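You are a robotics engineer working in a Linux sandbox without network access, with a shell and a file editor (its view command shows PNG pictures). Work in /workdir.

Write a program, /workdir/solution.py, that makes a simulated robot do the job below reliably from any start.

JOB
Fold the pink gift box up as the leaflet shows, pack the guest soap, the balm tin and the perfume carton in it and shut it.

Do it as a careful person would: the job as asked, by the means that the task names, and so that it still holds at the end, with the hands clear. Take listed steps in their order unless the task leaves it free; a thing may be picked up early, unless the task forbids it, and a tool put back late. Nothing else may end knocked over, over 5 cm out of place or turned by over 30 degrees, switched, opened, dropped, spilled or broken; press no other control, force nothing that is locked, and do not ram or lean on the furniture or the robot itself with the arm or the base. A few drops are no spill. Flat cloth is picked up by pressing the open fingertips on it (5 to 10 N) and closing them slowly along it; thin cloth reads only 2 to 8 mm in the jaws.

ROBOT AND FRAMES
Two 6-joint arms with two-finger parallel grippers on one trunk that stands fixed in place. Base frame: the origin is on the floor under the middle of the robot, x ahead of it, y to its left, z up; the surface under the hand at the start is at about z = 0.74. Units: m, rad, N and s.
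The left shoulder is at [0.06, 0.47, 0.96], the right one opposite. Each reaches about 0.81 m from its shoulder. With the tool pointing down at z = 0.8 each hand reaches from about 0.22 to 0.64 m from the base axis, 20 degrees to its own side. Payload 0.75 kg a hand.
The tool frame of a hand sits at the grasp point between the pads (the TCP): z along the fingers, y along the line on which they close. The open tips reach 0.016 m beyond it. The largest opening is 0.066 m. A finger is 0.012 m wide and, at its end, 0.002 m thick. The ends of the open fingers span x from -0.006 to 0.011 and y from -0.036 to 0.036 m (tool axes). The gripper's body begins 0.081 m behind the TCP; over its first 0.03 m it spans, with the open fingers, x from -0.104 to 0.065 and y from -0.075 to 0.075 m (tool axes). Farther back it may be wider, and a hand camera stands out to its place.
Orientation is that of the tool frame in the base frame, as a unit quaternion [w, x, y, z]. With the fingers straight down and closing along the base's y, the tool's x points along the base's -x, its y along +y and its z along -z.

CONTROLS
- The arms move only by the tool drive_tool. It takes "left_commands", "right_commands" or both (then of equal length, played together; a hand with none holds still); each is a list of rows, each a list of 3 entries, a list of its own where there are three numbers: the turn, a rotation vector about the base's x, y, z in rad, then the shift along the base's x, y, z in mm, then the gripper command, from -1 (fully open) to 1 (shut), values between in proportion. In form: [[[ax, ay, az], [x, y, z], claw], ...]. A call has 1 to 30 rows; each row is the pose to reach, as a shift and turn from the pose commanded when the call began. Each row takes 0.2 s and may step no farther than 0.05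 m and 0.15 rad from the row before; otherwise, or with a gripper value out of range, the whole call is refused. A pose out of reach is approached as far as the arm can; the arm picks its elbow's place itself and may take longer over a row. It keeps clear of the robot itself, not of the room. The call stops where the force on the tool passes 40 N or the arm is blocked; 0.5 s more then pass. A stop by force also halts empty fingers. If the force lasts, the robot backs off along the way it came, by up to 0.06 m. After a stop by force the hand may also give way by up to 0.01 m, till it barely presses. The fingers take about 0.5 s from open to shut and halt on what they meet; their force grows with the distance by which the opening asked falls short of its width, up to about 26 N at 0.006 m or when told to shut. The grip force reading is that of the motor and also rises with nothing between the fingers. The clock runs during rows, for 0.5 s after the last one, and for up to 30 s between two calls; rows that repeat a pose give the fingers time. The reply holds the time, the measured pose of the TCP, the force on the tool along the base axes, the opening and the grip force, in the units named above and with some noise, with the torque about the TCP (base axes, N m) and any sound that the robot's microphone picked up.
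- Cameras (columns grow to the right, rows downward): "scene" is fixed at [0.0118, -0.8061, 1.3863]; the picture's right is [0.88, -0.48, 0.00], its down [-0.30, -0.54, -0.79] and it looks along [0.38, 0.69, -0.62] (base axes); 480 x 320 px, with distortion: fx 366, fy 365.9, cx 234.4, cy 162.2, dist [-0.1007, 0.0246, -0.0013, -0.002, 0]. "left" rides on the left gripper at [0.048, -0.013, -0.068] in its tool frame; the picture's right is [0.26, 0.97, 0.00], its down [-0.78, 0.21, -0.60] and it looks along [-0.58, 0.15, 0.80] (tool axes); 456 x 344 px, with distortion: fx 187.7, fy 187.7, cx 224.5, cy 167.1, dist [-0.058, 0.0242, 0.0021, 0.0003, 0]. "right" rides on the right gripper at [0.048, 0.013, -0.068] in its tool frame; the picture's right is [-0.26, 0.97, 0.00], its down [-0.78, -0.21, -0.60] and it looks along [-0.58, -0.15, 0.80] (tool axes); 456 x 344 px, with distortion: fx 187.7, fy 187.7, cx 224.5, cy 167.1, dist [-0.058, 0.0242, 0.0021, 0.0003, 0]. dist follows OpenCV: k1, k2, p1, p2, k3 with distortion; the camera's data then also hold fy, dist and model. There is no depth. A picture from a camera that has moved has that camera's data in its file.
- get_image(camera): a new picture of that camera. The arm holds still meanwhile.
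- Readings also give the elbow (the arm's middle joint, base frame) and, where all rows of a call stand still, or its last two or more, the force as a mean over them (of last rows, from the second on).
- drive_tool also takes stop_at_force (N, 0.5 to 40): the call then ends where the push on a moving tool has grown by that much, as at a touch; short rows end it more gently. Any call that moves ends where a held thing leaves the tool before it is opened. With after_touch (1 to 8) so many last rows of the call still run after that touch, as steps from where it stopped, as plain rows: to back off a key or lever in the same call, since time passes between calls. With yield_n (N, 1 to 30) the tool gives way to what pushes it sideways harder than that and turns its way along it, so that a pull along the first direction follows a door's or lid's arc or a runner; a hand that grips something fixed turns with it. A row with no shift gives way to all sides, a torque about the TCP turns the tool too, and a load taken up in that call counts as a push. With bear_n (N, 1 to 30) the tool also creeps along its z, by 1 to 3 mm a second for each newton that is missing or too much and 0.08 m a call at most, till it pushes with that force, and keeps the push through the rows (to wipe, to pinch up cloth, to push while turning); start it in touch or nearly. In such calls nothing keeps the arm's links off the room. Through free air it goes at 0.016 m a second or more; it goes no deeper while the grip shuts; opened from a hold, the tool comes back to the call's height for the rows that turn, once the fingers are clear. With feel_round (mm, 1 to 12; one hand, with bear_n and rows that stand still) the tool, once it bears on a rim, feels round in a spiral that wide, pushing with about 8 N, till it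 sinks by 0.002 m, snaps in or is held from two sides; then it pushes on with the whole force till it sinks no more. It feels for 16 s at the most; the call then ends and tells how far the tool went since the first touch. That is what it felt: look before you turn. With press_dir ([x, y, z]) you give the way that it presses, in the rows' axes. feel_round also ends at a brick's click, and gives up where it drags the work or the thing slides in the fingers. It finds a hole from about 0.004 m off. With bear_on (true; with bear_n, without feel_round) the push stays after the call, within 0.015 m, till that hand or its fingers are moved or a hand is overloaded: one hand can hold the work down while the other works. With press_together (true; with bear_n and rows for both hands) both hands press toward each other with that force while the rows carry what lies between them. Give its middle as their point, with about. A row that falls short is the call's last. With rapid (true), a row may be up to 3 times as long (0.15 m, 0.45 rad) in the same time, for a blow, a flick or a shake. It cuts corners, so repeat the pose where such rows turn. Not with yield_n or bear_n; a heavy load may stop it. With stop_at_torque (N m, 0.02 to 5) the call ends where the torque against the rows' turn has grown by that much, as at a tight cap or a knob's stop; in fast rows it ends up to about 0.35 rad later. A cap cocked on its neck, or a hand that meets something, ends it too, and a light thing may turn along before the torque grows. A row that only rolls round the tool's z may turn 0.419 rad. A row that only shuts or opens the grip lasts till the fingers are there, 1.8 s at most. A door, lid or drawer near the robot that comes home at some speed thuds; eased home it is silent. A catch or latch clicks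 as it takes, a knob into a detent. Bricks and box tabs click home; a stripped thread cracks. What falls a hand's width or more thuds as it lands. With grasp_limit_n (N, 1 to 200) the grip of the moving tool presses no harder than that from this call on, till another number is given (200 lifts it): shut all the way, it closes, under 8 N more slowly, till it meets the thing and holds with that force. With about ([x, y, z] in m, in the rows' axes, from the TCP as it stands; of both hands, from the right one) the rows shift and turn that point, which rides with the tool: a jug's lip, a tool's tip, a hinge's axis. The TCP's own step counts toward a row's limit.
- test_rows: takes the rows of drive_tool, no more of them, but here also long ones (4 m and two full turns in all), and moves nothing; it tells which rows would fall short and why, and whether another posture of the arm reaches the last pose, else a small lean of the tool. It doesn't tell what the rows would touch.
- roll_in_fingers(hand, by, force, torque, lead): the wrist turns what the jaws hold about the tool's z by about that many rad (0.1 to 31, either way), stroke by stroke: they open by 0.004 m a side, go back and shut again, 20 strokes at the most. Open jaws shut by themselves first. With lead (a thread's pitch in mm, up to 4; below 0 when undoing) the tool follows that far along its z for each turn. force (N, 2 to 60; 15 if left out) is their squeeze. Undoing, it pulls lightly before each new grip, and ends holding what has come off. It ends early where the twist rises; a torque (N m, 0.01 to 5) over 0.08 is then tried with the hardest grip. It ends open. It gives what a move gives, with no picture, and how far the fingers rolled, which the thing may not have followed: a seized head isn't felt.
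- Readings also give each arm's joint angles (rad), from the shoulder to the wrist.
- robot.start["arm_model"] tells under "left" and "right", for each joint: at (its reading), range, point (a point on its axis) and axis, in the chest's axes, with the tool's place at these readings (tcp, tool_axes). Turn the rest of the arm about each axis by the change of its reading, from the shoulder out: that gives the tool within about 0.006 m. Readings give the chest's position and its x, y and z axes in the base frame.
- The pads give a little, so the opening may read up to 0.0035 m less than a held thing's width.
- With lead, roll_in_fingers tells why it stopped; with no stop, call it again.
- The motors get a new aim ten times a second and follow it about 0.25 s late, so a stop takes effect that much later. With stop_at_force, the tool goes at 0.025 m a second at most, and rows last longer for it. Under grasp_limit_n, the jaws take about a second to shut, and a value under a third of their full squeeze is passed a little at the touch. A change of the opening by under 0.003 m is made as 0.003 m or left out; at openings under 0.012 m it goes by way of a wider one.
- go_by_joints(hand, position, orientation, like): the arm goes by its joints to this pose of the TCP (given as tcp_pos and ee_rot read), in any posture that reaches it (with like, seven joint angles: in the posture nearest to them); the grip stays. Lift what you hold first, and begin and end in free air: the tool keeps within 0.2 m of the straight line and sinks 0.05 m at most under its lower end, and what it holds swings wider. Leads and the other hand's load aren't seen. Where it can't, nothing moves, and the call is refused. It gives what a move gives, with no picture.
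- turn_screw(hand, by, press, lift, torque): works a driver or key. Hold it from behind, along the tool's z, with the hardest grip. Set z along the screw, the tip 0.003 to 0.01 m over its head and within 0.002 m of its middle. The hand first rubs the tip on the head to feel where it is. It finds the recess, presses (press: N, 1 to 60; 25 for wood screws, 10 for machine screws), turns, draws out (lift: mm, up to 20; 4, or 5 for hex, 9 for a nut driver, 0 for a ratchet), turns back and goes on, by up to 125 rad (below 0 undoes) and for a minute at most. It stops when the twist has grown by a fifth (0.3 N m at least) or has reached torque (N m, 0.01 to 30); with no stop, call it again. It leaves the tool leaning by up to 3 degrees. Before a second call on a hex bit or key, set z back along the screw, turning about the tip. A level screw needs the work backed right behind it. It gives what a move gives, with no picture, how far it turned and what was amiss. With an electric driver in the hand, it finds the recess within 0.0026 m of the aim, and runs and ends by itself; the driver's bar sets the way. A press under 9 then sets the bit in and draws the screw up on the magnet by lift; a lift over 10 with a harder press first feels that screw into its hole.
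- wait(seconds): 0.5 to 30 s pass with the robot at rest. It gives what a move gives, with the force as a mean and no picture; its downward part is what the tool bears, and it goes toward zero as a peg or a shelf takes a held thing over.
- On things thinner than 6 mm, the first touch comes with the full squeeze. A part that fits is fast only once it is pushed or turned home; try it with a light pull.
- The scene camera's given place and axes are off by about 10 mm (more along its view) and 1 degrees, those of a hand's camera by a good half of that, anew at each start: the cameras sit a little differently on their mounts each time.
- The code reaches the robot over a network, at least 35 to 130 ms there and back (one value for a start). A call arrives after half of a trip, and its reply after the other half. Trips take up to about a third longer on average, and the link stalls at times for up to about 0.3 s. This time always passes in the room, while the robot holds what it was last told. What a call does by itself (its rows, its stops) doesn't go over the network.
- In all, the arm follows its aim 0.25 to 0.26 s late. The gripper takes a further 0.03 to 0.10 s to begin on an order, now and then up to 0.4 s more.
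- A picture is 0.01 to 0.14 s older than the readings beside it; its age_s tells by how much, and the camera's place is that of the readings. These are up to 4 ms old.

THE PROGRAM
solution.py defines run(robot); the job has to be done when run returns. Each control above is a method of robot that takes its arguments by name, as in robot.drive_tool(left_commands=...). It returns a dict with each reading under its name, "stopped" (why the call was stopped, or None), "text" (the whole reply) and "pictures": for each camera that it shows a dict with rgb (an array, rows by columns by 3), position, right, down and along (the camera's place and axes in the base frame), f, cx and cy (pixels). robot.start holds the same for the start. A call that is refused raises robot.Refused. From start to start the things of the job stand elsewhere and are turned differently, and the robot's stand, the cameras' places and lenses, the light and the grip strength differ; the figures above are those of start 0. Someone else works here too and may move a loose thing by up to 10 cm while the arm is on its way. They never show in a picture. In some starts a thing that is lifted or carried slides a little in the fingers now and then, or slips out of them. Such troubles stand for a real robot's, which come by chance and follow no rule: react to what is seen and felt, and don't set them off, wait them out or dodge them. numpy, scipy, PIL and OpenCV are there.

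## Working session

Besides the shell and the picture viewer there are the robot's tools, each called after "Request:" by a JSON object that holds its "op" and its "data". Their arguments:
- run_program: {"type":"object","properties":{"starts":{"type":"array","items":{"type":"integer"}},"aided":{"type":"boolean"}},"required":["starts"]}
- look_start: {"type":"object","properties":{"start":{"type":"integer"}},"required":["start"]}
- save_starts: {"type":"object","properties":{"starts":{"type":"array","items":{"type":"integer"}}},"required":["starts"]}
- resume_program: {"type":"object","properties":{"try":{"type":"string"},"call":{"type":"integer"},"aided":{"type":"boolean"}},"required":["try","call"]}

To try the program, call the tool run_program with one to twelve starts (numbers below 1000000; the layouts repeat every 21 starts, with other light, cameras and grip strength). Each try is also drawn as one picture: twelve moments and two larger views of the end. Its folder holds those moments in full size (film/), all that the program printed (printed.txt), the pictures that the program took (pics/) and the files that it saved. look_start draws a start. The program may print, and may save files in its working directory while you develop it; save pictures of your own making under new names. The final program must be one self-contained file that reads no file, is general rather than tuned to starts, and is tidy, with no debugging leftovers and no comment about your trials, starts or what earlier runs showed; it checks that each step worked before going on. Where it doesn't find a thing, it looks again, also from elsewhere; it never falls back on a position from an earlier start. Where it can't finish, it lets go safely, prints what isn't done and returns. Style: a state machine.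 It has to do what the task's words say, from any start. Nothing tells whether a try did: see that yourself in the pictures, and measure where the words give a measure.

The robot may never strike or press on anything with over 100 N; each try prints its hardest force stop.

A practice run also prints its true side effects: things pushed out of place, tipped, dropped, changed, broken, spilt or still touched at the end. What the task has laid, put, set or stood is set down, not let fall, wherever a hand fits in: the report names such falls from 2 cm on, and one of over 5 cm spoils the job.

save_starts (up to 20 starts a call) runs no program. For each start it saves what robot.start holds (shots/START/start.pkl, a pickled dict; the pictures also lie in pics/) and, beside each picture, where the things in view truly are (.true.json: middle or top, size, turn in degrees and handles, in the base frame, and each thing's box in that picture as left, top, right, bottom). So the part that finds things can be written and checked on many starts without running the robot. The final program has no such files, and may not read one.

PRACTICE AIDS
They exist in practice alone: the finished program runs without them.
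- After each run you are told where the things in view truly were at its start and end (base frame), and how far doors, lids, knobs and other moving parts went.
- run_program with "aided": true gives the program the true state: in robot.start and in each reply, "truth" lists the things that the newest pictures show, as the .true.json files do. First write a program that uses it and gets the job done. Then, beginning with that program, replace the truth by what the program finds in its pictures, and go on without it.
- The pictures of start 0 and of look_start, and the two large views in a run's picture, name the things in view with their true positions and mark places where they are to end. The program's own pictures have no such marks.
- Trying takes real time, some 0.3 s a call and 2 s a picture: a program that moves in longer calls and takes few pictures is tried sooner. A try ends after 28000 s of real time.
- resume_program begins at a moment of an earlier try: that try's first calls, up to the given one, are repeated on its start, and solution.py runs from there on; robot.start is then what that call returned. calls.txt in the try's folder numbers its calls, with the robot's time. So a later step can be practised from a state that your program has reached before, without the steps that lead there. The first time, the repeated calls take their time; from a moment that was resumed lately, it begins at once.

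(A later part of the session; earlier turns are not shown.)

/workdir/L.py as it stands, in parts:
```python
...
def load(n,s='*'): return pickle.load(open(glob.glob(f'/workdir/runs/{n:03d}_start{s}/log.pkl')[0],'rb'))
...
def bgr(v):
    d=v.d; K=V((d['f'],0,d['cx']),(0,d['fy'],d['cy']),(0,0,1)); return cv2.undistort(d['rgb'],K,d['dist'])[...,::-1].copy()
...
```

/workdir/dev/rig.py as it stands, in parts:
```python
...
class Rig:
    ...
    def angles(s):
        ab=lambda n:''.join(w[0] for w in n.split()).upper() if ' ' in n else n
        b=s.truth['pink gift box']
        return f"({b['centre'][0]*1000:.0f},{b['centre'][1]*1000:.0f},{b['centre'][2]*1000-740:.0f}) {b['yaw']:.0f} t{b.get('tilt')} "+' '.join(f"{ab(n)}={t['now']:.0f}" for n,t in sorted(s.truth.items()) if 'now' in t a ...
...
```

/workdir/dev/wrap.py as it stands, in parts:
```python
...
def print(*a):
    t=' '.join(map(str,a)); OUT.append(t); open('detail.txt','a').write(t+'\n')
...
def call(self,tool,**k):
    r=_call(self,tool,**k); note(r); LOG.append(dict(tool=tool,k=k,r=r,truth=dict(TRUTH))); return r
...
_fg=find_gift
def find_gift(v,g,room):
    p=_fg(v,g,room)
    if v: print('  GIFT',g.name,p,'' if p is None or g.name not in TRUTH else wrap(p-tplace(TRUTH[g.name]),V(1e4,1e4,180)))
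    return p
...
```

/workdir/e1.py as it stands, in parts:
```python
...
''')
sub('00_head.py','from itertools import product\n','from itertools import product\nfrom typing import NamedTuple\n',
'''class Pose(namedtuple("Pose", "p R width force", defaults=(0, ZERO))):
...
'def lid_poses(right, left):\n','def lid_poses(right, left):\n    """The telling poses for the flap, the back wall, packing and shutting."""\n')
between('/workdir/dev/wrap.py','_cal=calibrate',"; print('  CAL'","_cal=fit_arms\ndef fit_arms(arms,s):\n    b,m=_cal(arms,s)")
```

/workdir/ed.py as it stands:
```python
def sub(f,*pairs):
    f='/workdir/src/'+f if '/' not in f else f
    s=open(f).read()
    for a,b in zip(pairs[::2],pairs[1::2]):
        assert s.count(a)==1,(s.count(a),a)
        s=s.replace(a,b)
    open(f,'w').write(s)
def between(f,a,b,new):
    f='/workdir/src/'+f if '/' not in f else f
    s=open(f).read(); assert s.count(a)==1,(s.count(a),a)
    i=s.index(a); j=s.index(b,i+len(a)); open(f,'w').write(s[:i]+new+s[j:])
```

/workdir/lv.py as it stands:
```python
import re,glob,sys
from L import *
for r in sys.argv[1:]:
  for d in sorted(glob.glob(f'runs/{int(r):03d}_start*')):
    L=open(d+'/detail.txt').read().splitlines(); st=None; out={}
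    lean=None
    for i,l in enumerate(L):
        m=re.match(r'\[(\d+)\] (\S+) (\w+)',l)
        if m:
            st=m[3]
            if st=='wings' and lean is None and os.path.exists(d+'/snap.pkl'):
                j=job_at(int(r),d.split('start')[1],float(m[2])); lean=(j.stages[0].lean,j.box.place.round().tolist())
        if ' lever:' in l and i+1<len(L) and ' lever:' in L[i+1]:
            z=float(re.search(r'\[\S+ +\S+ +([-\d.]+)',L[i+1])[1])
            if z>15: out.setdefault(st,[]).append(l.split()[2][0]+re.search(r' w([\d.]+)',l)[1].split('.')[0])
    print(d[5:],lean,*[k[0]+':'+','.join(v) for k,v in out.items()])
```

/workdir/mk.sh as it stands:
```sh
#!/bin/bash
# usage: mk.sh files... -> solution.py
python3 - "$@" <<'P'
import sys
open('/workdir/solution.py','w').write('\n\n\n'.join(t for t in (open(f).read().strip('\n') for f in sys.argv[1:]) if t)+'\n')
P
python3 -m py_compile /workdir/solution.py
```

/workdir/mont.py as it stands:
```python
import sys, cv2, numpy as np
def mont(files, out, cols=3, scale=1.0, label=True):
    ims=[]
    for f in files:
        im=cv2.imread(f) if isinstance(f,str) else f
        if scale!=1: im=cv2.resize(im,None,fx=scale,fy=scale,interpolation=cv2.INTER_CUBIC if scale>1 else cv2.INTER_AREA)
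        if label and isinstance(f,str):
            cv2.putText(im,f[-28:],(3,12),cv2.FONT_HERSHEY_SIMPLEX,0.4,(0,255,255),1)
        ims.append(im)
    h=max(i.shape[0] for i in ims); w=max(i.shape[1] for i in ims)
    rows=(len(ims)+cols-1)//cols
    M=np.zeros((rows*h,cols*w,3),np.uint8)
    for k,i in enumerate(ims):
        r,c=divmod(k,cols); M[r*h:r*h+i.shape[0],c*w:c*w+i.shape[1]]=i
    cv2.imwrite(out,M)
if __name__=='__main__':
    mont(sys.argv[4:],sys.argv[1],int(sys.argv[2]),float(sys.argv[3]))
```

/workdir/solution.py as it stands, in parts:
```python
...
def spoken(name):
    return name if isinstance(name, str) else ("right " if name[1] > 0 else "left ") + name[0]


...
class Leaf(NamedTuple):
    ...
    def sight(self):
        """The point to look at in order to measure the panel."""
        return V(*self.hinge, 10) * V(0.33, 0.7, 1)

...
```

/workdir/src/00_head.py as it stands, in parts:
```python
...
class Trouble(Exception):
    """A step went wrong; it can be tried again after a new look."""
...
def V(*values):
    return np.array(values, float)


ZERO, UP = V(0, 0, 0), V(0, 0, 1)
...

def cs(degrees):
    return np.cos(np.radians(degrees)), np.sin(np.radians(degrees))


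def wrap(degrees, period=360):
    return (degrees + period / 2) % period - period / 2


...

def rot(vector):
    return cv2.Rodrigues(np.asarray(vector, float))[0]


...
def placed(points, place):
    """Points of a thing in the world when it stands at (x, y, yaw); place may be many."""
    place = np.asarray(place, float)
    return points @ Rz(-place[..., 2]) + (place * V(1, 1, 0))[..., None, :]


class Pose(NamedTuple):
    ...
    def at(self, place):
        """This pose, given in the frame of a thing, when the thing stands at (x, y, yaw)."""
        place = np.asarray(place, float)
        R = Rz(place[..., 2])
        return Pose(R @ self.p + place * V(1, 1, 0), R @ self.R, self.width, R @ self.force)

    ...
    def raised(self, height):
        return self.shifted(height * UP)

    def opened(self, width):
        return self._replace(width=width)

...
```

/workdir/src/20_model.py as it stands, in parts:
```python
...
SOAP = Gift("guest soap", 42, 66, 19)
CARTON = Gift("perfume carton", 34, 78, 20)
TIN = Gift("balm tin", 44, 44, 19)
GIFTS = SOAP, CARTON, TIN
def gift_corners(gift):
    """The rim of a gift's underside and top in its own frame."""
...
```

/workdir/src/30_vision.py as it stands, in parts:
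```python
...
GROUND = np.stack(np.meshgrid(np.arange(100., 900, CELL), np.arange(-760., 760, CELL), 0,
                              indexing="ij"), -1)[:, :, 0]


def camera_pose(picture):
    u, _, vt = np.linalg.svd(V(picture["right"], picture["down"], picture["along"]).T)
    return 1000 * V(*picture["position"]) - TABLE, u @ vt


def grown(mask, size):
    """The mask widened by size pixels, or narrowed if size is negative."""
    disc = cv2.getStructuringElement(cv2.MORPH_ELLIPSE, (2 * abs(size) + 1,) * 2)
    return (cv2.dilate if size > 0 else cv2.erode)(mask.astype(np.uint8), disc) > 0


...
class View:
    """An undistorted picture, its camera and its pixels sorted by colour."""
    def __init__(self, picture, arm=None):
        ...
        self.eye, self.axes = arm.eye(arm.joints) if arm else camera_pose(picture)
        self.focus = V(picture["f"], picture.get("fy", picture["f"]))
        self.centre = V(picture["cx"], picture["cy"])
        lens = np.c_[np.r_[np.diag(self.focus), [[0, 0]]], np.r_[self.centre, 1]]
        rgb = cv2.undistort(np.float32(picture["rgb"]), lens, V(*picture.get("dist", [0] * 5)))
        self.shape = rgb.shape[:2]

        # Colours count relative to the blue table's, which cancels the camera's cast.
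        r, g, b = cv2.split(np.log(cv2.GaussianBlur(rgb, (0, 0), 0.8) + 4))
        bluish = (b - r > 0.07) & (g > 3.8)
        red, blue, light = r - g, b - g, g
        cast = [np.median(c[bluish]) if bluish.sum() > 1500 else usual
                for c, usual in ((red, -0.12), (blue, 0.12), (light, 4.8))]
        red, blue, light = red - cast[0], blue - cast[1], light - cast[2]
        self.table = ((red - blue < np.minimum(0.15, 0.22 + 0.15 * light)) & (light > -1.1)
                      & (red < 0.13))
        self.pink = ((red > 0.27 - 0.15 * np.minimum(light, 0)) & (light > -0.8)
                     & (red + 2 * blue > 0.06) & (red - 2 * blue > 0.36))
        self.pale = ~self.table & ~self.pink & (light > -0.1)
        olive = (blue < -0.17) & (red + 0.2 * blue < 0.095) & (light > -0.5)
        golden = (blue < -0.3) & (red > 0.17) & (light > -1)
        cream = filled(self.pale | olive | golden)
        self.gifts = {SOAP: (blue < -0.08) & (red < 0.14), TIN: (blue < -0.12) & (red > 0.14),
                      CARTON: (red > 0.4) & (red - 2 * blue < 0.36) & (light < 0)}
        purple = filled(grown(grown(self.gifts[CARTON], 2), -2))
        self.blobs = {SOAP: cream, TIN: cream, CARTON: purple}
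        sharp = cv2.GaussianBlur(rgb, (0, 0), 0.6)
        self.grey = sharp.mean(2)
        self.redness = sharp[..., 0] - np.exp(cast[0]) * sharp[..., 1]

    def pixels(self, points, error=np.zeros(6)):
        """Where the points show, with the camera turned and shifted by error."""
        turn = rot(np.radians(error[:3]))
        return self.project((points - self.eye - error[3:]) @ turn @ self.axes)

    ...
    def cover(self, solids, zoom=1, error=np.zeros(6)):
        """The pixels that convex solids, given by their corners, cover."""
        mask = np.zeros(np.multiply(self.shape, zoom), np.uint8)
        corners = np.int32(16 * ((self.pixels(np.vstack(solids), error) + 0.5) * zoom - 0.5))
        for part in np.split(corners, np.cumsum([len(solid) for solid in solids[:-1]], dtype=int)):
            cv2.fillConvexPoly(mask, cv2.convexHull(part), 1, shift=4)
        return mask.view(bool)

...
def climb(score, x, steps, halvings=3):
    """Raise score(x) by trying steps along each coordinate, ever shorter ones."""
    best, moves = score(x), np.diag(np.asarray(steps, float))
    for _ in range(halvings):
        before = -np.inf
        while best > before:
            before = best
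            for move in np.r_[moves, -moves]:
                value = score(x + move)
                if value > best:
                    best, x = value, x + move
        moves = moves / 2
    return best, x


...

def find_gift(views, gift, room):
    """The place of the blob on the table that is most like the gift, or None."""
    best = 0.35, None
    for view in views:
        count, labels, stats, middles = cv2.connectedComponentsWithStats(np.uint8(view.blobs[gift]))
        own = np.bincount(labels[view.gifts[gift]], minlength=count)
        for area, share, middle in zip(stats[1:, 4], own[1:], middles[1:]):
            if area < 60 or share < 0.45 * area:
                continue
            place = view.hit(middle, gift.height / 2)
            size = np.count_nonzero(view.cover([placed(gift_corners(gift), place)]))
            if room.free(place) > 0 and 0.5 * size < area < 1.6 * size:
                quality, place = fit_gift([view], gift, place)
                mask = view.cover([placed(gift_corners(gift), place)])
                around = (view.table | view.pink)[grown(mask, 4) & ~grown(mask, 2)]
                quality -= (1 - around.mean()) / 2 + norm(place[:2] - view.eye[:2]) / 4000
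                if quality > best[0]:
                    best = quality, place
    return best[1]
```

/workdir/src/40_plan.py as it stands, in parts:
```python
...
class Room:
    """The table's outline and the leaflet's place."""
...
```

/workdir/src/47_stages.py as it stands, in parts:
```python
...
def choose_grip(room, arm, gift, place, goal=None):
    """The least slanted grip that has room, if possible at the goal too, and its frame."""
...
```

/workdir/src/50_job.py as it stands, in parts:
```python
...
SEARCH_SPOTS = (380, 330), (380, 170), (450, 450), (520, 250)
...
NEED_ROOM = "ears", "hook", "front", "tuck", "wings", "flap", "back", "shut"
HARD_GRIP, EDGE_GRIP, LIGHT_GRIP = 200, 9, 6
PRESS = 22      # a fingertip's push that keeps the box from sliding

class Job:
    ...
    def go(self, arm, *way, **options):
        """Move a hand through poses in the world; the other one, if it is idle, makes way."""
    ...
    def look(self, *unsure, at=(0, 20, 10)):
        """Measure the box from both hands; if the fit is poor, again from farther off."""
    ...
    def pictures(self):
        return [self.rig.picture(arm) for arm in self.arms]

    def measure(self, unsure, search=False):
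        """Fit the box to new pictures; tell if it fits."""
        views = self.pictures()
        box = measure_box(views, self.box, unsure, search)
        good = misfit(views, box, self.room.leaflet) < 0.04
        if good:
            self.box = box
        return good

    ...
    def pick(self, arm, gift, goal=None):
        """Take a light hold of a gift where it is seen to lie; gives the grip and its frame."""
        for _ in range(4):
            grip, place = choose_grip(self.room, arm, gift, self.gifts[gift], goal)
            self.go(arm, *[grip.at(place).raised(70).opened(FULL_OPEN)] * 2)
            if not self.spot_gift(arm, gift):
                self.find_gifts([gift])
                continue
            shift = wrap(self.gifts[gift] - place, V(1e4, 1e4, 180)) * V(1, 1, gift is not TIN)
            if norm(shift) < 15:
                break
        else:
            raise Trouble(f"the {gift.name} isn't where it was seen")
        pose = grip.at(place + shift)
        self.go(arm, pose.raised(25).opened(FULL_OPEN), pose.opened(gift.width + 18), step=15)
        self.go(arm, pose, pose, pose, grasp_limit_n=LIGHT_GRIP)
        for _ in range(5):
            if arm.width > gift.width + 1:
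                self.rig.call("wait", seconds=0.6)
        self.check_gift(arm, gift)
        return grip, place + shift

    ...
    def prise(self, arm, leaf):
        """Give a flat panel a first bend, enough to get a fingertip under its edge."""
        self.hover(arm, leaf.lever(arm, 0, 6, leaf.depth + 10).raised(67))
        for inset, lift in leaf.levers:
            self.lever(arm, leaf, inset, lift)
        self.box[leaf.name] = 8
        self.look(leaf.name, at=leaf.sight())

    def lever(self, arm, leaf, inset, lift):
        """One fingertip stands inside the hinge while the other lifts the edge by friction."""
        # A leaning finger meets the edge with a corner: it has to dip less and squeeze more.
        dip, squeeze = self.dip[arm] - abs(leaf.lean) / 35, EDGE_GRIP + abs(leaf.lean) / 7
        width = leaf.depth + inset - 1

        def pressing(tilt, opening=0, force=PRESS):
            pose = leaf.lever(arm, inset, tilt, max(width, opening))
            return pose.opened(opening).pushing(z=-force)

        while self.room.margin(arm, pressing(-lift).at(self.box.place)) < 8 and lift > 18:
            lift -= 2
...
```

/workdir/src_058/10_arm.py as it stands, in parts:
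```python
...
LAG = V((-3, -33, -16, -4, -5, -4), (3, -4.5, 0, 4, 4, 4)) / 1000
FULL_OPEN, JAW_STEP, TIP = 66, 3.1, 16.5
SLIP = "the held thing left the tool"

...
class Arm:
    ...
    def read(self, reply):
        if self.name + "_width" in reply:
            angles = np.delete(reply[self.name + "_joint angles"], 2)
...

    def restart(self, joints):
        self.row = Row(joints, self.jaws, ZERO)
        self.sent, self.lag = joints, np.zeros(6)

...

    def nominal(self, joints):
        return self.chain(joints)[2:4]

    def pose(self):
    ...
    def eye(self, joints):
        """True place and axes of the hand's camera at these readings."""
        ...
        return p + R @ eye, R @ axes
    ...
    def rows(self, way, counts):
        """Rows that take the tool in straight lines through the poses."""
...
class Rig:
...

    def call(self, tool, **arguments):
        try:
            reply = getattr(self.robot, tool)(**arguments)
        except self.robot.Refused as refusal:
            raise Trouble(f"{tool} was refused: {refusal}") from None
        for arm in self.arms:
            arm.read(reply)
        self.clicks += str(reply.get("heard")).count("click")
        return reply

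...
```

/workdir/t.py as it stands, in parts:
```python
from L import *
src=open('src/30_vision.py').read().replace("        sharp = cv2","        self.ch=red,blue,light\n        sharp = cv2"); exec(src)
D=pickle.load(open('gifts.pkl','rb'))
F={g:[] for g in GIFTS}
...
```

```bash
cd /workdir && cat > t2.py <<'E'
from L import *
src=open('src/30_vision.py').read().replace("        sharp = cv2","        self.ch=red,blue,light\n        sharp = cv2"); exec(src)
D=pickle.load(open('gifts.pkl','rb')); F=pickle.load(open('gf.pkl','rb')); rows=[]
for g,key in ((SOAP,lambda f:-f[3]),(SOAP,lambda f:f[2]),(TIN,lambda f:f[3]),(TIN,lambda f:f[2])):
    a=[]; c=Counter()
    for f in sorted(F[g.name],key=key):
        e=D[f[0]]; c[e['run']]+=1
        if c[e['run']]>1: continue
        v=View(e['pic']); v.d=e['pic']; n=int(18000/f[1])
        im=cv2.resize(cv2.getRectSubPix(bgr(v),(n,n),tuple(map(float,e['G'][g.name][1]))),(96,96),interpolation=cv2.INTER_AREA)
        cv2.putText(im,f'{f[1]:.0f} {f[2]:.2f} {f[3]:.2f}',(1,10),0,0.35,(0,255,0)); a.append(im)
        if len(a)==10: break
    rows.append(np.hstack(a))
cv2.imwrite('v.png',np.vstack(rows))
E
python3 t2.py
```

```text
(no output)
```

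View /workdir/v.png

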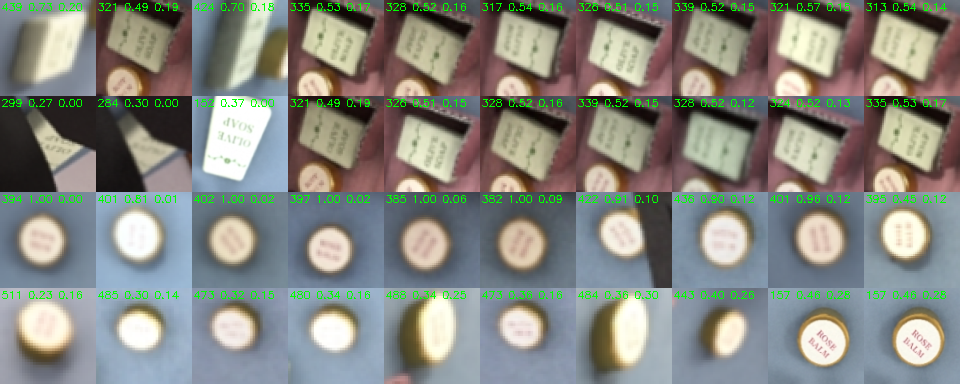

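```bash
cd /workdir && cat > t.py <<'E'
from L import *
src=open('src/30_vision.py').read().replace("        sharp = cv2","        self.ch=red,blue,light; self.top=cv2.GaussianBlur(rgb,(0,0),0.8).max(2)\n        sharp = cv2"); exec(src)
D=pickle.load(open('gifts.pkl','rb')); F0=pickle.load(open('gf.pkl','rb'))
np.set_printoptions(precision=2)
for g,o in ((SOAP,TIN),(TIN,SOAP)):
    F=[]
    for f in F0[g.name]:
        e=D[f[0]]; pl,px,dist,z=e['G'][g.name]
        if z>0.7505: continue
        v=View(e['pic']); v.eye,v.axes=e['eye'],e['axes']; red,blue,light=v.ch
        lab=cv2.connectedComponents(np.uint8(v.blobs[g]))[1]; m=v.cover([placed(gift_corners(g),pl)]); c=np.bincount(lab[m]); c[0]=0
        b=lab==c.argmax(); r=[]
        if (v.table|v.pink)[grown(b,4)&~grown(b,2)].mean()<0.9: continue
        for th in (300,248,240):
            u=b&(v.top<th); r+=[v.gifts[g][u].mean(),v.gifts[o][u].mean()]
        F.append([dist,u.sum()/b.sum()]+r)
    F=np.array(F)
    for sel in (F[:,0]<250,F[:,0]>=250):
        print(g.name,sel.sum()); print(np.percentile(F[sel,1:],(0,1,50,99,100),axis=0))
E
time python3 t.py
```

```text
guest soap 82
[[0.19 0.37 0.   0.94 0.   0.94 0.  ]
 [0.24 0.47 0.   0.99 0.   0.98 0.  ]
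 [0.97 1.   0.   1.   0.   1.   0.  ]
 [1.   1.   0.53 1.   0.01 1.   0.02]
 [1.   1.   0.63 1.   0.06 1.   0.06]]
guest soap 310
[[0.31 0.73 0.   0.72 0.   0.67 0.  ]
 [0.33 0.81 0.   0.81 0.   0.81 0.  ]
 [0.98 1.   0.   1.   0.   1.   0.  ]
 [1.   1.   0.19 1.   0.19 1.   0.19]
 [1.   1.   0.26 1.   0.27 1.   0.33]]
balm tin 99
[[0.35 0.36 0.   0.42 0.   0.51 0.  ]
 [0.38 0.4  0.   0.42 0.   0.59 0.  ]
 [0.74 0.96 0.04 0.96 0.04 0.95 0.05]
 [1.   1.   0.56 1.   0.49 1.   0.38]
 [1.   1.   0.56 1.   0.5  1.   0.4 ]]
balm tin 418
[[0.39 0.23 0.   0.32 0.   0.39 0.  ]
 [0.46 0.29 0.   0.41 0.   0.49 0.  ]
 [0.87 0.87 0.13 0.87 0.12 0.86 0.13]
 [1.   1.   0.7  1.   0.59 1.   0.51]
 [1.   1.   0.77 1.   0.68 1.   0.61]]
real	0m18.524s
user	0m18.732s
sys	0m1.981s
```

```bash
cd /workdir && cat > ge.py <<'E'
from L import *
D=pickle.load(open('gifts.pkl','rb')); R=Counter(); bad=[]
for k,e in enumerate(D):
    v=View(e['pic']); v.eye,v.axes=e['eye'],e['axes']; room=Room(*e['room'])
    for g in GIFTS:
        if g.name not in e['G']: continue
        pl,px,dist,z=e['G'][g.name]
        if z>0.7505: continue
        p=find_gift([v],g,room); r='none' if p is None else 'ok' if norm((p-pl)[:2])<25 else 'WRONG'
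        R[g.name,'near' if dist<170 else 'far',r]+=1
        if r=='WRONG' or (r=='none' and dist<170): bad.append((k,e['run'],e['i'],g.name,r,round(dist)))
print(sorted(R.items())); print(bad)
E
python3 ge.py; python3 - <<'E'
from ed import *
sub('30_vision.py','''        r, g, b = cv2.split(np.log(cv2.GaussianBlur(rgb, (0, 0), 0.8) + 4))
''','''        smooth = cv2.GaussianBlur(rgb, (0, 0), 0.8)
        self.glare = smooth.max(2) > 240
        r, g, b = cv2.split(np.log(smooth + 4))
''','''        own = np.bincount(labels[view.gifts[gift]], minlength=count)
        for area, share, middle in zip(stats[1:, 4], own[1:], middles[1:]):
            if area < 60 or share < 0.45 * area:
''','''        own = np.bincount(labels[view.gifts[gift] & ~view.glare], minlength=count)
        shares = own / (np.bincount(labels[~view.glare], minlength=count) + 1)
        for area, share, middle in zip(stats[1:, 4], shares[1:], middles[1:]):
            if area < 60 or share < OWN_COLOUR[gift]:
''','''indexing="ij"), -1)[:, :, 0]
''','''indexing="ij"), -1)[:, :, 0]
# The least share of a gift's pixels, glare aside, that have its colour.
OWN_COLOUR = {SOAP: 0.62, TIN: 0.35, CARTON: 0.45}
''')
E
python3 ge.py
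```

```text
[(('balm tin', 'far', 'WRONG'), 6), (('balm tin', 'far', 'none'), 519), (('balm tin', 'far', 'ok'), 530), (('balm tin', 'near', 'none'), 9), (('balm tin', 'near', 'ok'), 94), (('guest soap', 'far', 'WRONG'), 2), (('guest soap', 'far', 'none'), 396), (('guest soap', 'far', 'ok'), 448), (('guest soap', 'near', 'none'), 1), (('guest soap', 'near', 'ok'), 76), (('perfume carton', 'far', 'none'), 370), (('perfume carton', 'far', 'ok'), 584), (('perfume carton', 'near', 'none'), 1), (('perfume carton', 'near', 'ok'), 58)]
[(470, '056_start8', 144, 'balm tin', 'WRONG', 449), (475, '056_start8', 204, 'balm tin', 'WRONG', 359), (485, '056_start8', 324, 'balm tin', 'WRONG', 446), (762, '057_start27', 50, 'perfume carton', 'none', 150), (1122, '057_start8', 55, 'balm tin', 'WRONG', 354), (1138, '057_start8', 212, 'balm tin', 'WRONG', 352), (1196, '058_start12', 40, 'balm tin', 'none', 150), (1351, '058_start18', 33, 'balm tin', 'none', 153), (1353, '058_start18', 45, 'balm tin', 'none', 151), (1375, '058_start18', 338, 'guest soap', 'WRONG', 385), (1561, '058_start27', 297, 'guest soap', 'WRONG', 461), (1705, '058_start6', 40, 'guest soap', 'none', 152), (2165, '062_start18', 40, 'balm tin', 'none', 152), (2207, '062_start18', 457, 'balm tin', 'none', 152), (2208, '062_start18', 462, 'balm tin', 'none', 152), (2209, '062_start18', 467, 'balm tin', 'none', 154), (2212, '062_start18', 518, 'balm tin', 'none', 154), (2427, '062_start24', 428, 'balm tin', 'WRONG', 400), (2504, '062_start33', 447, 'balm tin', 'none', 152)]
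[(('balm tin', 'far', 'WRONG'), 10), (('balm tin', 'far', 'none'), 480), (('balm tin', 'far', 'ok'), 565), (('balm tin', 'near', 'ok'), 103), (('guest soap', 'far', 'WRONG'), 1), (('guest soap', 'far', 'none'), 397), (('guest soap', 'far', 'ok'), 448), (('guest soap', 'near', 'ok'), 77), (('perfume carton', 'far', 'none'), 370), (('perfume carton', 'far', 'ok'), 584), (('perfume carton', 'near', 'none'), 1), (('perfume carton', 'near', 'ok'), 58)]
[(470, '056_start8', 144, 'balm tin', 'WRONG', 449), (475, '056_start8', 204, 'balm tin', 'WRONG', 359), (485, '056_start8', 324, 'balm tin', 'WRONG', 446), (762, '057_start27', 50, 'perfume carton', 'none', 150), (1122, '057_start8', 55, 'balm tin', 'WRONG', 354), (1138, '057_start8', 212, 'balm tin', 'WRONG', 352), (1169, '057_start8', 443, 'balm tin', 'WRONG', 386), (1375, '058_start18', 338, 'guest soap', 'WRONG', 385), (1675, '058_start5', 447, 'balm tin', 'WRONG', 411), (1676, '058_start5', 451, 'balm tin', 'WRONG', 414), (2427, '062_start24', 428, 'balm tin', 'WRONG', 400), (2589, '062_start7', 420, 'balm tin', 'WRONG', 472)]
```

```bash
cd /workdir && cat > t2.py <<'E'
from L import *
D=pickle.load(open('gifts.pkl','rb')); a=[]
for k,g in ((470,TIN),(762,CARTON),(1122,TIN),(1375,SOAP),(1675,TIN),(2427,TIN),(2589,TIN),(1169,TIN)):
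    e=D[k]; v=View(e['pic']); v.d=e['pic']; v.eye,v.axes=e['eye'],e['axes']; p=find_gift([v],g,Room(*e['room'])); im=bgr(v)
    if p is not None: cv2.circle(im,np.int32(v.pixels(p*V(1,1,0)+10*UP)),18,(0,255,0),2)
    cv2.circle(im,np.int32(e['G'][g.name][1]),18,(0,0,255),2); a.append(cv2.resize(im,None,fx=.6,fy=.6,interpolation=cv2.INTER_AREA))
cv2.imwrite('v.png',np.vstack([np.hstack(a[:4]),np.hstack(a[4:])]))
E
python3 t2.py
```

```text
(no output)
```

View /workdir/v.png

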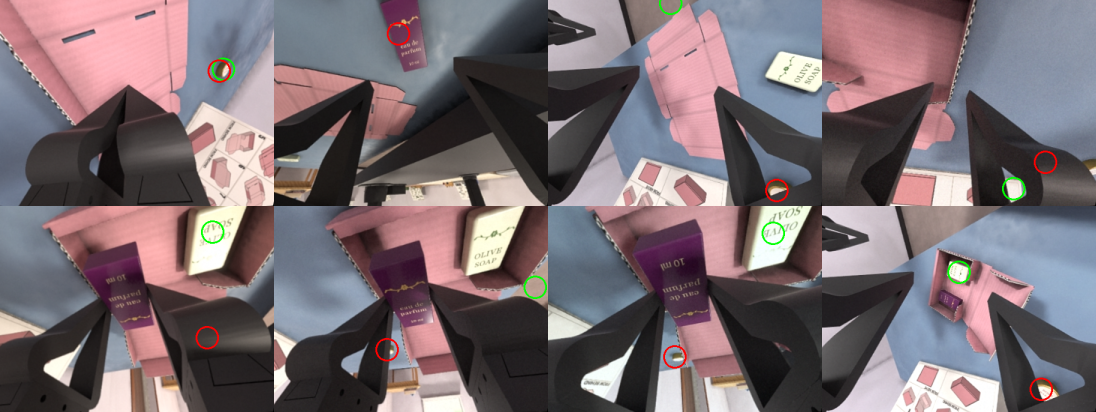

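```bash
cd /workdir && cat > t.py <<'E'
from L import *
src=open('src/30_vision.py').read(); i=src.rindex('return best[1]'); exec(src[:i]+'return best\n')
D=pickle.load(open('gifts.pkl','rb')); Q={}
for k,e in enumerate(D):
    v=View(e['pic']); v.eye,v.axes=e['eye'],e['axes']; room=Room(*e['room'])
    for g in GIFTS:
        q,p=find_gift([v],g,room)
        if p is None: continue
        if g.name in e['G']:
            pl,px,dist,z=e['G'][g.name]
            if z>0.7505: continue
            r=('near' if dist<170 else 'rest' if v.eye[2]>330 and abs(v.eye[1])>250 and v.eye[1]*pl[1]>0 else 'far') if norm((p-pl)[:2])<35 else 'WRONG'
        else:
            px=v.pixels(p*V(1,1,0)+10*UP)
            if not(35<px[0]<420 and 35<px[1]<310 and norm(p*V(1,1,0)-v.eye)<490): continue
            r='WRONG2'
        Q.setdefault((g.name,r),[]).append(q)
np.set_printoptions(precision=2)
for k in sorted(Q): print(k,len(Q[k]),np.percentile(Q[k],(0,2,10,50,90,100)))
E
time python3 t.py
```

```text
('balm tin', 'WRONG') 8 [0.35 0.36 0.37 0.4  0.48 0.53]
('balm tin', 'WRONG2') 2 [0.55 0.55 0.55 0.56 0.57 0.57]
('balm tin', 'far') 502 [0.35 0.41 0.61 0.75 0.85 0.96]
('balm tin', 'near') 103 [0.79 0.87 0.89 0.92 0.94 0.95]
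('balm tin', 'rest') 65 [0.61 0.63 0.69 0.79 0.85 0.93]
('guest soap', 'WRONG') 1 [0.41 0.41 0.41 0.41 0.41 0.41]
('guest soap', 'WRONG2') 14 [0.35 0.36 0.36 0.42 0.49 0.54]
('guest soap', 'far') 373 [0.35 0.37 0.48 0.67 0.85 0.96]
('guest soap', 'near') 77 [0.8  0.81 0.85 0.89 0.92 0.94]
('guest soap', 'rest') 75 [0.35 0.37 0.71 0.78 0.85 0.95]
('perfume carton', 'far') 498 [0.35 0.37 0.42 0.61 0.76 0.93]
('perfume carton', 'near') 58 [0.63 0.67 0.73 0.82 0.91 0.93]
('perfume carton', 'rest') 86 [0.41 0.51 0.59 0.69 0.82 0.9 ]
real	1m31.486s
user	1m32.220s
sys	0m5.121s
```

```bash
cd /workdir && python3 - <<'E'
from ed import *
sub('30_vision.py','''def find_gift(views, gift, room):
    """The place of the blob on the table that is most like the gift, or None."""
    best = 0.35, None
''','''def find_gift(views, gift, room, likeness=0.58):
    """The place of the blob on the table that is most like the gift, if any is like it enough."""
    best = likeness, None
''')
sub('50_job.py','''                views = self.pictures()
            found = {gift: find_gift(views, gift, self.room) for gift in missing}
''','''                views = [*views, *self.pictures()]
            likeness = 0.35 if spot == SEARCH_SPOTS[-1] else 0.58
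            found = {gift: find_gift(views, gift, self.room, likeness) for gift in missing}
''','''        for _ in range(4):
            grip, place = choose_grip(self.room, arm, gift, self.gifts[gift], goal)
            self.go(arm, *[grip.at(place).raised(70).opened(FULL_OPEN)] * 2)
''','''        for height in (70, 70, 95, 120):
            grip, place = choose_grip(self.room, arm, gift, self.gifts[gift], goal)
            self.go(arm, *[grip.at(place).raised(height).opened(FULL_OPEN)] * 2)
''')
sub('/workdir/dev/wrap.py','def find_gift(v,g,room):\n    p=_fg(v,g,room)','def find_gift(v,g,room,*a):\n    p=_fg(v,g,room,*a)')
E
./d.sh 62 13 373 396 | grep -E "lever|Trouble" | cut -c1-110; ./d.sh 62 15 32 37 | cut -c1-110;  ./d.sh 62 33 42 47 | cut -c1-110; python3 lv.py 62 | cut -c1-140; cat fmax.py; python3 fmax.py 62
```

```text
.375 lever:1765 l[3.4 216. 2.1] e[0.9 -1.2 1.2] w45.1 |
.376 lever:1767 l[2.7 214.9 2.2] e[0.2 1.1 1. ] w36.8 |
.377 lever:1774 l[0.9 206.4 4.3] e[-1.6 -6.2 -5.7] w7.0 | @=(409,-7,1)
.378 lever:1778 l[4.1 216.8 24. ] e[1.6 -0.5 -0.7] w45.1 | @=(411,-9,1)
Trouble at 'flap': the edge of the flap slipped off the finger
.389 lever:1765 l[1.5 216.7 1.7] e[-1. -0.5 0.8] w44.8 |
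.390 lever:1767 l[2.8 215.9 1.5] e[0.3 2.1 0.2] w34.9 | @=(412,-9,1)
.391 lever:1774 l[3.4 214. 8.3] e[0.9 0.9 -1.4] w33.3 | @=(412,-10,1) flap=28
.392 lever:1778 l[5.4 217.4 26.2] e[2.9 -0.3 1.7] w44.8 | @=(412,-11,1) flap=10
.393 lever:1765 l[2.2 212.8 2.3] e[-0.3 -0.5 1.4] w52.8 |
.394 lever:1767 l[2.5 212.1 1.7] e[-0. 2.3 0.5] w42.6 | @=(412,-10,1)
.395 lever:1774 l[2.2 207.3 10.9] e[-0.3 -0.9 -2.6] w37.8 | flap=49
.396 lever:1778 l[5.4 214.8 25.4] e[2.9 0.7 0.5] w53.8 | @=(412,-12,1) flap=21
[32] 42.5 clear
.32 pick:1552 l[-224.7 136.6 77.6] e[-0. -1.5 -0.1] w66.1 |
  GIFT guest soap [550.1 143.  -62.5] [-2.9  2.   0.5]
.34 pick:1562 l[-229.8 139.7 7. ] e[-0.8 -1.4 -0.8] w59.5 |
.35 pick:1563 l[-228.3 140.4 5.7] e[0.6 -0.7 -2. ] w51.8 |
Trouble at 'clear': the guest soap isn't in the fingers
[42] 67.6 clear
.42 pick:1552 l[-228.8 -44.3 78.6] e[2.8 1.3 0.9] w65.8 |
  GIFT guest soap [298.3 122.1   2.8] [-8.7 -3.9 -0.2]
.44 pick:1562 l[-231.4 -47.4 6.5] e[0.5 -0.6 -1.2] w59.8 |
.45 pick:1563 l[-230.8 -47.7 5.9] e[1.1 -0.9 -1.8] w0.0 |
Trouble at 'clear': the guest soap isn't in the fingers
[46] 78.8 recover
.46 let_go:1437 l[-249.6 -51.2 85.6] e[-1.3 1.5 2.1] w0.0 |
.47 rest:1427 r[220.8 36.4 304.9] e[0.7 -0.3 1.4] w66.1 |
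062_start10 (-12, [294.0, 0.0, -89.0]) s:r45,r48,l44,l47 h:r43,r46 w:r36,r40,l35,l39 f:l32,l38
062_start13 (-25, [343.0, -1.0, -88.0]) s:r45,r49,l44,l49 h:r43,r48 w:r31,r32,l30,l30 f:l7,l33,l37
062_start15 (-12, [289.0, -0.0, -91.0]) s:r43,r47,l44,l52,l48 h:r42,r50,r47 w:r34,r33,l35,l32 f:l33,l37
062_start18 (-25, [331.0, -3.0, -89.0]) s:r44,r52,r48,l43,l52,l47 h:r41,r49,r46 w:r34,r43,r35,l33,l44,l32 f:l32,l36
062_start2 (-12, [294.0, -1.0, -89.0]) s:l42,l48,r43,r49 h:r41,r46 w:r36,r33,l35,l35 f:l33,l37
062_start21 (-12, [292.0, -1.0, -89.0]) s:r44,r47,l44,l46 h:r43,r48 w:r35,r35,l35,l36 f:l33,l35
062_start24 (-25, [333.0, -1.0, -89.0]) s:l44,l46,r42,r53,r49 h:r42,r48,r46 w:r31,r42,r32,l33,l31 f:l33,l38
062_start33 (-25, [302.0, -1.0, -90.0]) s:r43,r47,l44,l47 h:r42,r46 w:r32,r30,l32,l45,l36 f:l34,l36
062_start7 (-12, [288.0, -5.0, -89.0]) s:r44,r48,l45,l49 h:r42,r49,r47 w:r35,r39,l36,l37 f:l34,l38
import pickle,sys,re,glob,numpy as np,collections
D=collections.defaultdict(list)
for run in sys.argv[1:]:
  for d in sorted(glob.glob(f'runs/{int(run):03d}_start*')):
    L=pickle.load(open(d+'/log.pkl','rb'))
    for l in open(d+'/detail.txt'):
        m=re.match(r'\.(\d+) (\S+) ([lr])',l)
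        if m:
            r=L[int(m[1])].get('r',{})
            for a in('left','right'):
                if a+'_wrist_force' in r: D[m[2],a[0]].append(round(np.linalg.norm(r[a+'_wrist_force'])))
for k,v in sorted(D.items(),key=lambda kv:-max(kv[1])):
    if max(v)>27: print(k,len(v),'med',np.median(v),sorted(v)[::-1][:12])
('swing:1797', 'r') 63 med 23.0 [34, 33, 32, 31, 30, 28, 28, 27, 27, 27, 26, 26]
('swing:1788', 'r') 63 med 22.0 [33, 30, 29, 29, 28, 28, 27, 27, 27, 26, 25, 25]
('roll:1894', 'l') 9 med 30.0 [33, 33, 32, 30, 30, 29, 29, 29, 29]
('lever:1774', 'r') 109 med 10.0 [32, 31, 31, 30, 30, 30, 30, 30, 30, 30, 30, 30]
('swing:1795', 'l') 63 med 23.0 [32, 32, 31, 30, 30, 30, 30, 30, 29, 28, 27, 27]
('reach_over_side:1916', 'l') 18 med 28.0 [32, 31, 30, 30, 30, 30, 29, 29, 28, 28, 28, 27]
('roll:1904', 'l') 9 med 30.0 [32, 32, 31, 31, 30, 29, 29, 28, 27]
('lever:1774', 'l') 109 med 15.0 [30, 30, 30, 29, 29, 29, 29, 29, 28, 28, 28, 28]
('swing:1798', 'l') 63 med 23.0 [30, 30, 29, 29, 29, 29, 28, 28, 28, 27, 27, 27]
('roll:1893', 'l') 9 med 28.0 [30, 29, 28, 28, 28, 28, 27, 26, 26]
('swing:1798', 'r') 63 med 11.0 [29, 28, 27, 26, 26, 26, 26, 26, 26, 25, 25, 25]
('pin:1452', 'r') 81 med 10.0 [28, 26, 26, 26, 25, 25, 25, 25, 25, 24, 24, 24]
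('swing:1786', 'l') 63 med 22.0 [28, 27, 26, 26, 26, 26, 26, 26, 25, 25, 25, 25]
('swing:1786', 'r') 63 med 8.0 [28, 27, 26, 26, 26, 26, 26, 25, 25, 25, 25, 24]
('swing:1788', 'l') 63 med 22.0 [28, 27, 27, 26, 26, 26, 26, 26, 26, 26, 26, 25]
```

```bash
cd /workdir && python3 - <<'E'
from L import *
L=load(62,15)
for i,l in enumerate(L):
    if l['tool']=='wait' or l.get('k',{}).get('grasp_limit_n')==6: print(i,l['tool'],round(l['r']['clock'],1),l['r']['left_width'],l['r']['left_finger_force'],l['r']['right_width'],[ (t['centre'],t['yaw']) for n,t in l['truth'].items() if n=='guest soap'])
for s in (2,7,10,13,21,24,33,18):
    L=load(62,s); print(s,[(l['tool'][0],round(l['r']['clock']-L[i-1]['r']['clock'],1),min(l['r']['left_width'],l['r']['right_width'])) for i,l in enumerate(L) if l['tool']=='wait' or l.get('k',{}).get('grasp_limit_n')==6])
E
for s in 13 18 24 33; do grep -E "lever.*w[+-]=" runs/062_start$s/detail.txt | grep -oE "w[+-]=[0-9]+" | tr '\n' ' '; echo; done
```

```text
35 drive_tool 57.5 0.0518 3.8 0.0661 [([0.553, 0.141, 0.749], 117.0)]
36 wait 58.6 0.0518 3.5 0.0661 [([0.553, 0.141, 0.749], 117.0)]
37 wait 59.8 0.0518 3.7 0.0661 [([0.553, 0.141, 0.749], 117.0)]
38 wait 60.9 0.0514 4.0 0.0661 [([0.553, 0.141, 0.749], 117.0)]
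39 wait 62.1 0.0514 4.0 0.0661 [([0.553, 0.141, 0.749], 117.0)]
40 wait 63.2 0.0514 4.0 0.0661 [([0.553, 0.141, 0.749], 117.0)]
52 drive_tool 88.4 0.0479 3.6 0.0661 [([0.553, 0.141, 0.749], 117.0)]
53 wait 89.5 0.0476 3.7 0.0661 [([0.553, 0.141, 0.749], 117.0)]
54 wait 90.7 0.0437 4.2 0.0661 [([0.553, 0.141, 0.749], 117.0)]
55 wait 91.9 0.0434 3.5 0.0661 [([0.553, 0.141, 0.749], 117.0)]
56 wait 93.0 0.0416 6.7 0.0661 [([0.553, 0.142, 0.75], 117.0)]
66 drive_tool 111.8 0.0658 0.0 0.0336 [([0.624, 0.24, 0.749], 89.0)]
76 drive_tool 131.6 0.0427 4.5 0.0655 [([0.624, 0.24, 0.749], 89.0)]
434 drive_tool 882.5 0.0416 6.6 0.0661 [([0.624, 0.241, 0.75], 89.0)]
449 drive_tool 911.6 0.0655 0.0 0.0336 [([0.334, 0.007, 0.752], -2.0)]
464 drive_tool 938.8 0.0434 4.7 0.0658 [([0.334, 0.007, 0.752], -2.0)]
2 [('d', 2.5, 0.0433), ('d', 2.4, 0.0418), ('d', 2.3, 0.0417), ('d', 2.5, 0.0338), ('d', 2.5, 0.0428)]
7 [('d', 2.6, 0.0335), ('d', 2.4, 0.043), ('d', 2.5, 0.0415), ('d', 2.4, 0.0335), ('d', 2.4, 0.0432)]
10 [('d', 2.6, 0.0425), ('d', 3.1, 0.0335), ('d', 2.5, 0.0415), ('d', 2.6, 0.0415), ('d', 3.1, 0.0335), ('d', 2.4, 0.043)]
13 [('d', 2.4, 0.0432), ('d', 2.3, 0.0416), ('d', 2.3, 0.0416), ('d', 2.6, 0.0336), ('d', 2.8, 0.0432)]
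21 [('d', 2.6, 0.042), ('d', 3.1, 0.0416), ('d', 2.7, 0.0334), ('d', 3.1, 0.0416), ('d', 2.5, 0.0334), ('d', 2.4, 0.0431)]
24 [('d', 2.5, 0.0429), ('d', 2.4, 0.0418), ('d', 2.4, 0.0334), ('d', 2.5, 0.0414), ('d', 2.4, 0.0334), ('d', 2.5, 0.0429)]
33 [('d', 2.4, 0.0427), ('d', 4.8, 0.0), ('d', 2.4, 0.0416), ('d', 2.9, 0.0416), ('d', 2.9, 0.0336), ('d', 2.4, 0.043)]
18 [('d', 2.4, 0.0433), ('d', 2.6, 0.0336), ('d', 3.0, 0.0419), ('d', 2.4, 0.0336)]
w+=22 w+=5 w+=38 w+=12 w-=24 w-=6 w-=36 w-=13 
w+=26 w+=8 w+=43 w+=16 w-=25 w-=8 w-=41 w-=16 
w+=24 w+=8 w+=41 w+=16 w-=25 w-=8 w-=40 w-=17 
w+=24 w+=7 w+=38 w+=15 w-=24 w-=8 w-=44 w-=17 
```

```bash
cd /workdir && cat runs/05[78]_start*/detail.txt runs/062_start*/detail.txt | grep -A2 "lever:" | grep LOOK | grep -oE "(s[+-]|w[+-]|top|flap) -?[0-9]+/[0-9]+" | awk '{split($2,a,"/"); if (a[2]<40) print $1,a[1],a[2]}' | sort -k2 -n | head -12 | tr '\n' ';'; python3 - <<'E'
from ed import *
sub('50_job.py','''        self.go(arm, pose, pose, pose, grasp_limit_n=LIGHT_GRIP)
        for _ in range(5):
            if arm.width > gift.width + 1:
                self.rig.call("wait", seconds=0.6)
''','''        for limit in LIGHT_GRIPS:
            if arm.width > gift.width + 1:
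                self.go(arm, pose, pose, pose, grasp_limit_n=limit)
''','HARD_GRIP, EDGE_GRIP, LIGHT_GRIP = 200, 9, 6\n','HARD_GRIP, EDGE_GRIP = 200, 9\nLIGHT_GRIPS = 6, 7.5, 9, 9      # one after the other, while the jaws\' own friction stalls them\n','abs(leaf.lean) / 7','abs(leaf.lean) / 8')
E
```

```text
w- 2 0;w- 2 1;top 5 7;top 6 4;top 6 6;top 6 7;top 6 8;top 7 6;top 7 7;top 7 7;top 7 8;top 7 8;
```

```bash
cd /workdir && python3 - <<'E'
from ed import *
sub('50_job.py','''        self.box[leaf.name] = 8
        self.look(leaf.name, at=leaf.sight())
''','''        self.box[leaf.name] = 8
        self.look(leaf.name, at=leaf.sight())
        if self.box[leaf.name] < 3:
            raise Trouble(f"the {spoken(leaf.name)} still lies flat")
''')
sub('00_head.py','def cs(degrees):\n','def cs(degrees):\n    """Cosine and sine."""\n',
 'def rot(vector):\n','def rot(vector):\n    """The matrix of a rotation vector."""\n')
sub('10_arm.py','    def restart(self, joints):\n','    def restart(self, joints):\n        """Take these angles as the commanded ones."""\n',
 '    def nominal(self, joints):\n','    def nominal(self, joints):\n        """The tool\'s position and axes at these angles."""\n',
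 '    def call(self, tool, **arguments):\n','    def call(self, tool, **arguments):\n        """Call one of the robot\'s controls and take in its readings."""\n',
 'FULL_OPEN, JAW_STEP, TIP = 66, 3.1, 16.5\n','FULL_OPEN, JAW_STEP = 66, 3.1\nTIP = 16.5      # from the tool\'s point to the fingertips\n')
sub('30_vision.py','def camera_pose(picture):\n','def camera_pose(picture):\n    """The camera\'s place and axes as the picture\'s data give them."""\n')
E
./mk.sh src/*.py; awk 'length>100 {print FNR": "$0}' solution.py; python3 -c "import solution"; rm -f gifts.pkl.bak; cp solution.py sol_063.py
```

```text
(no output)
```

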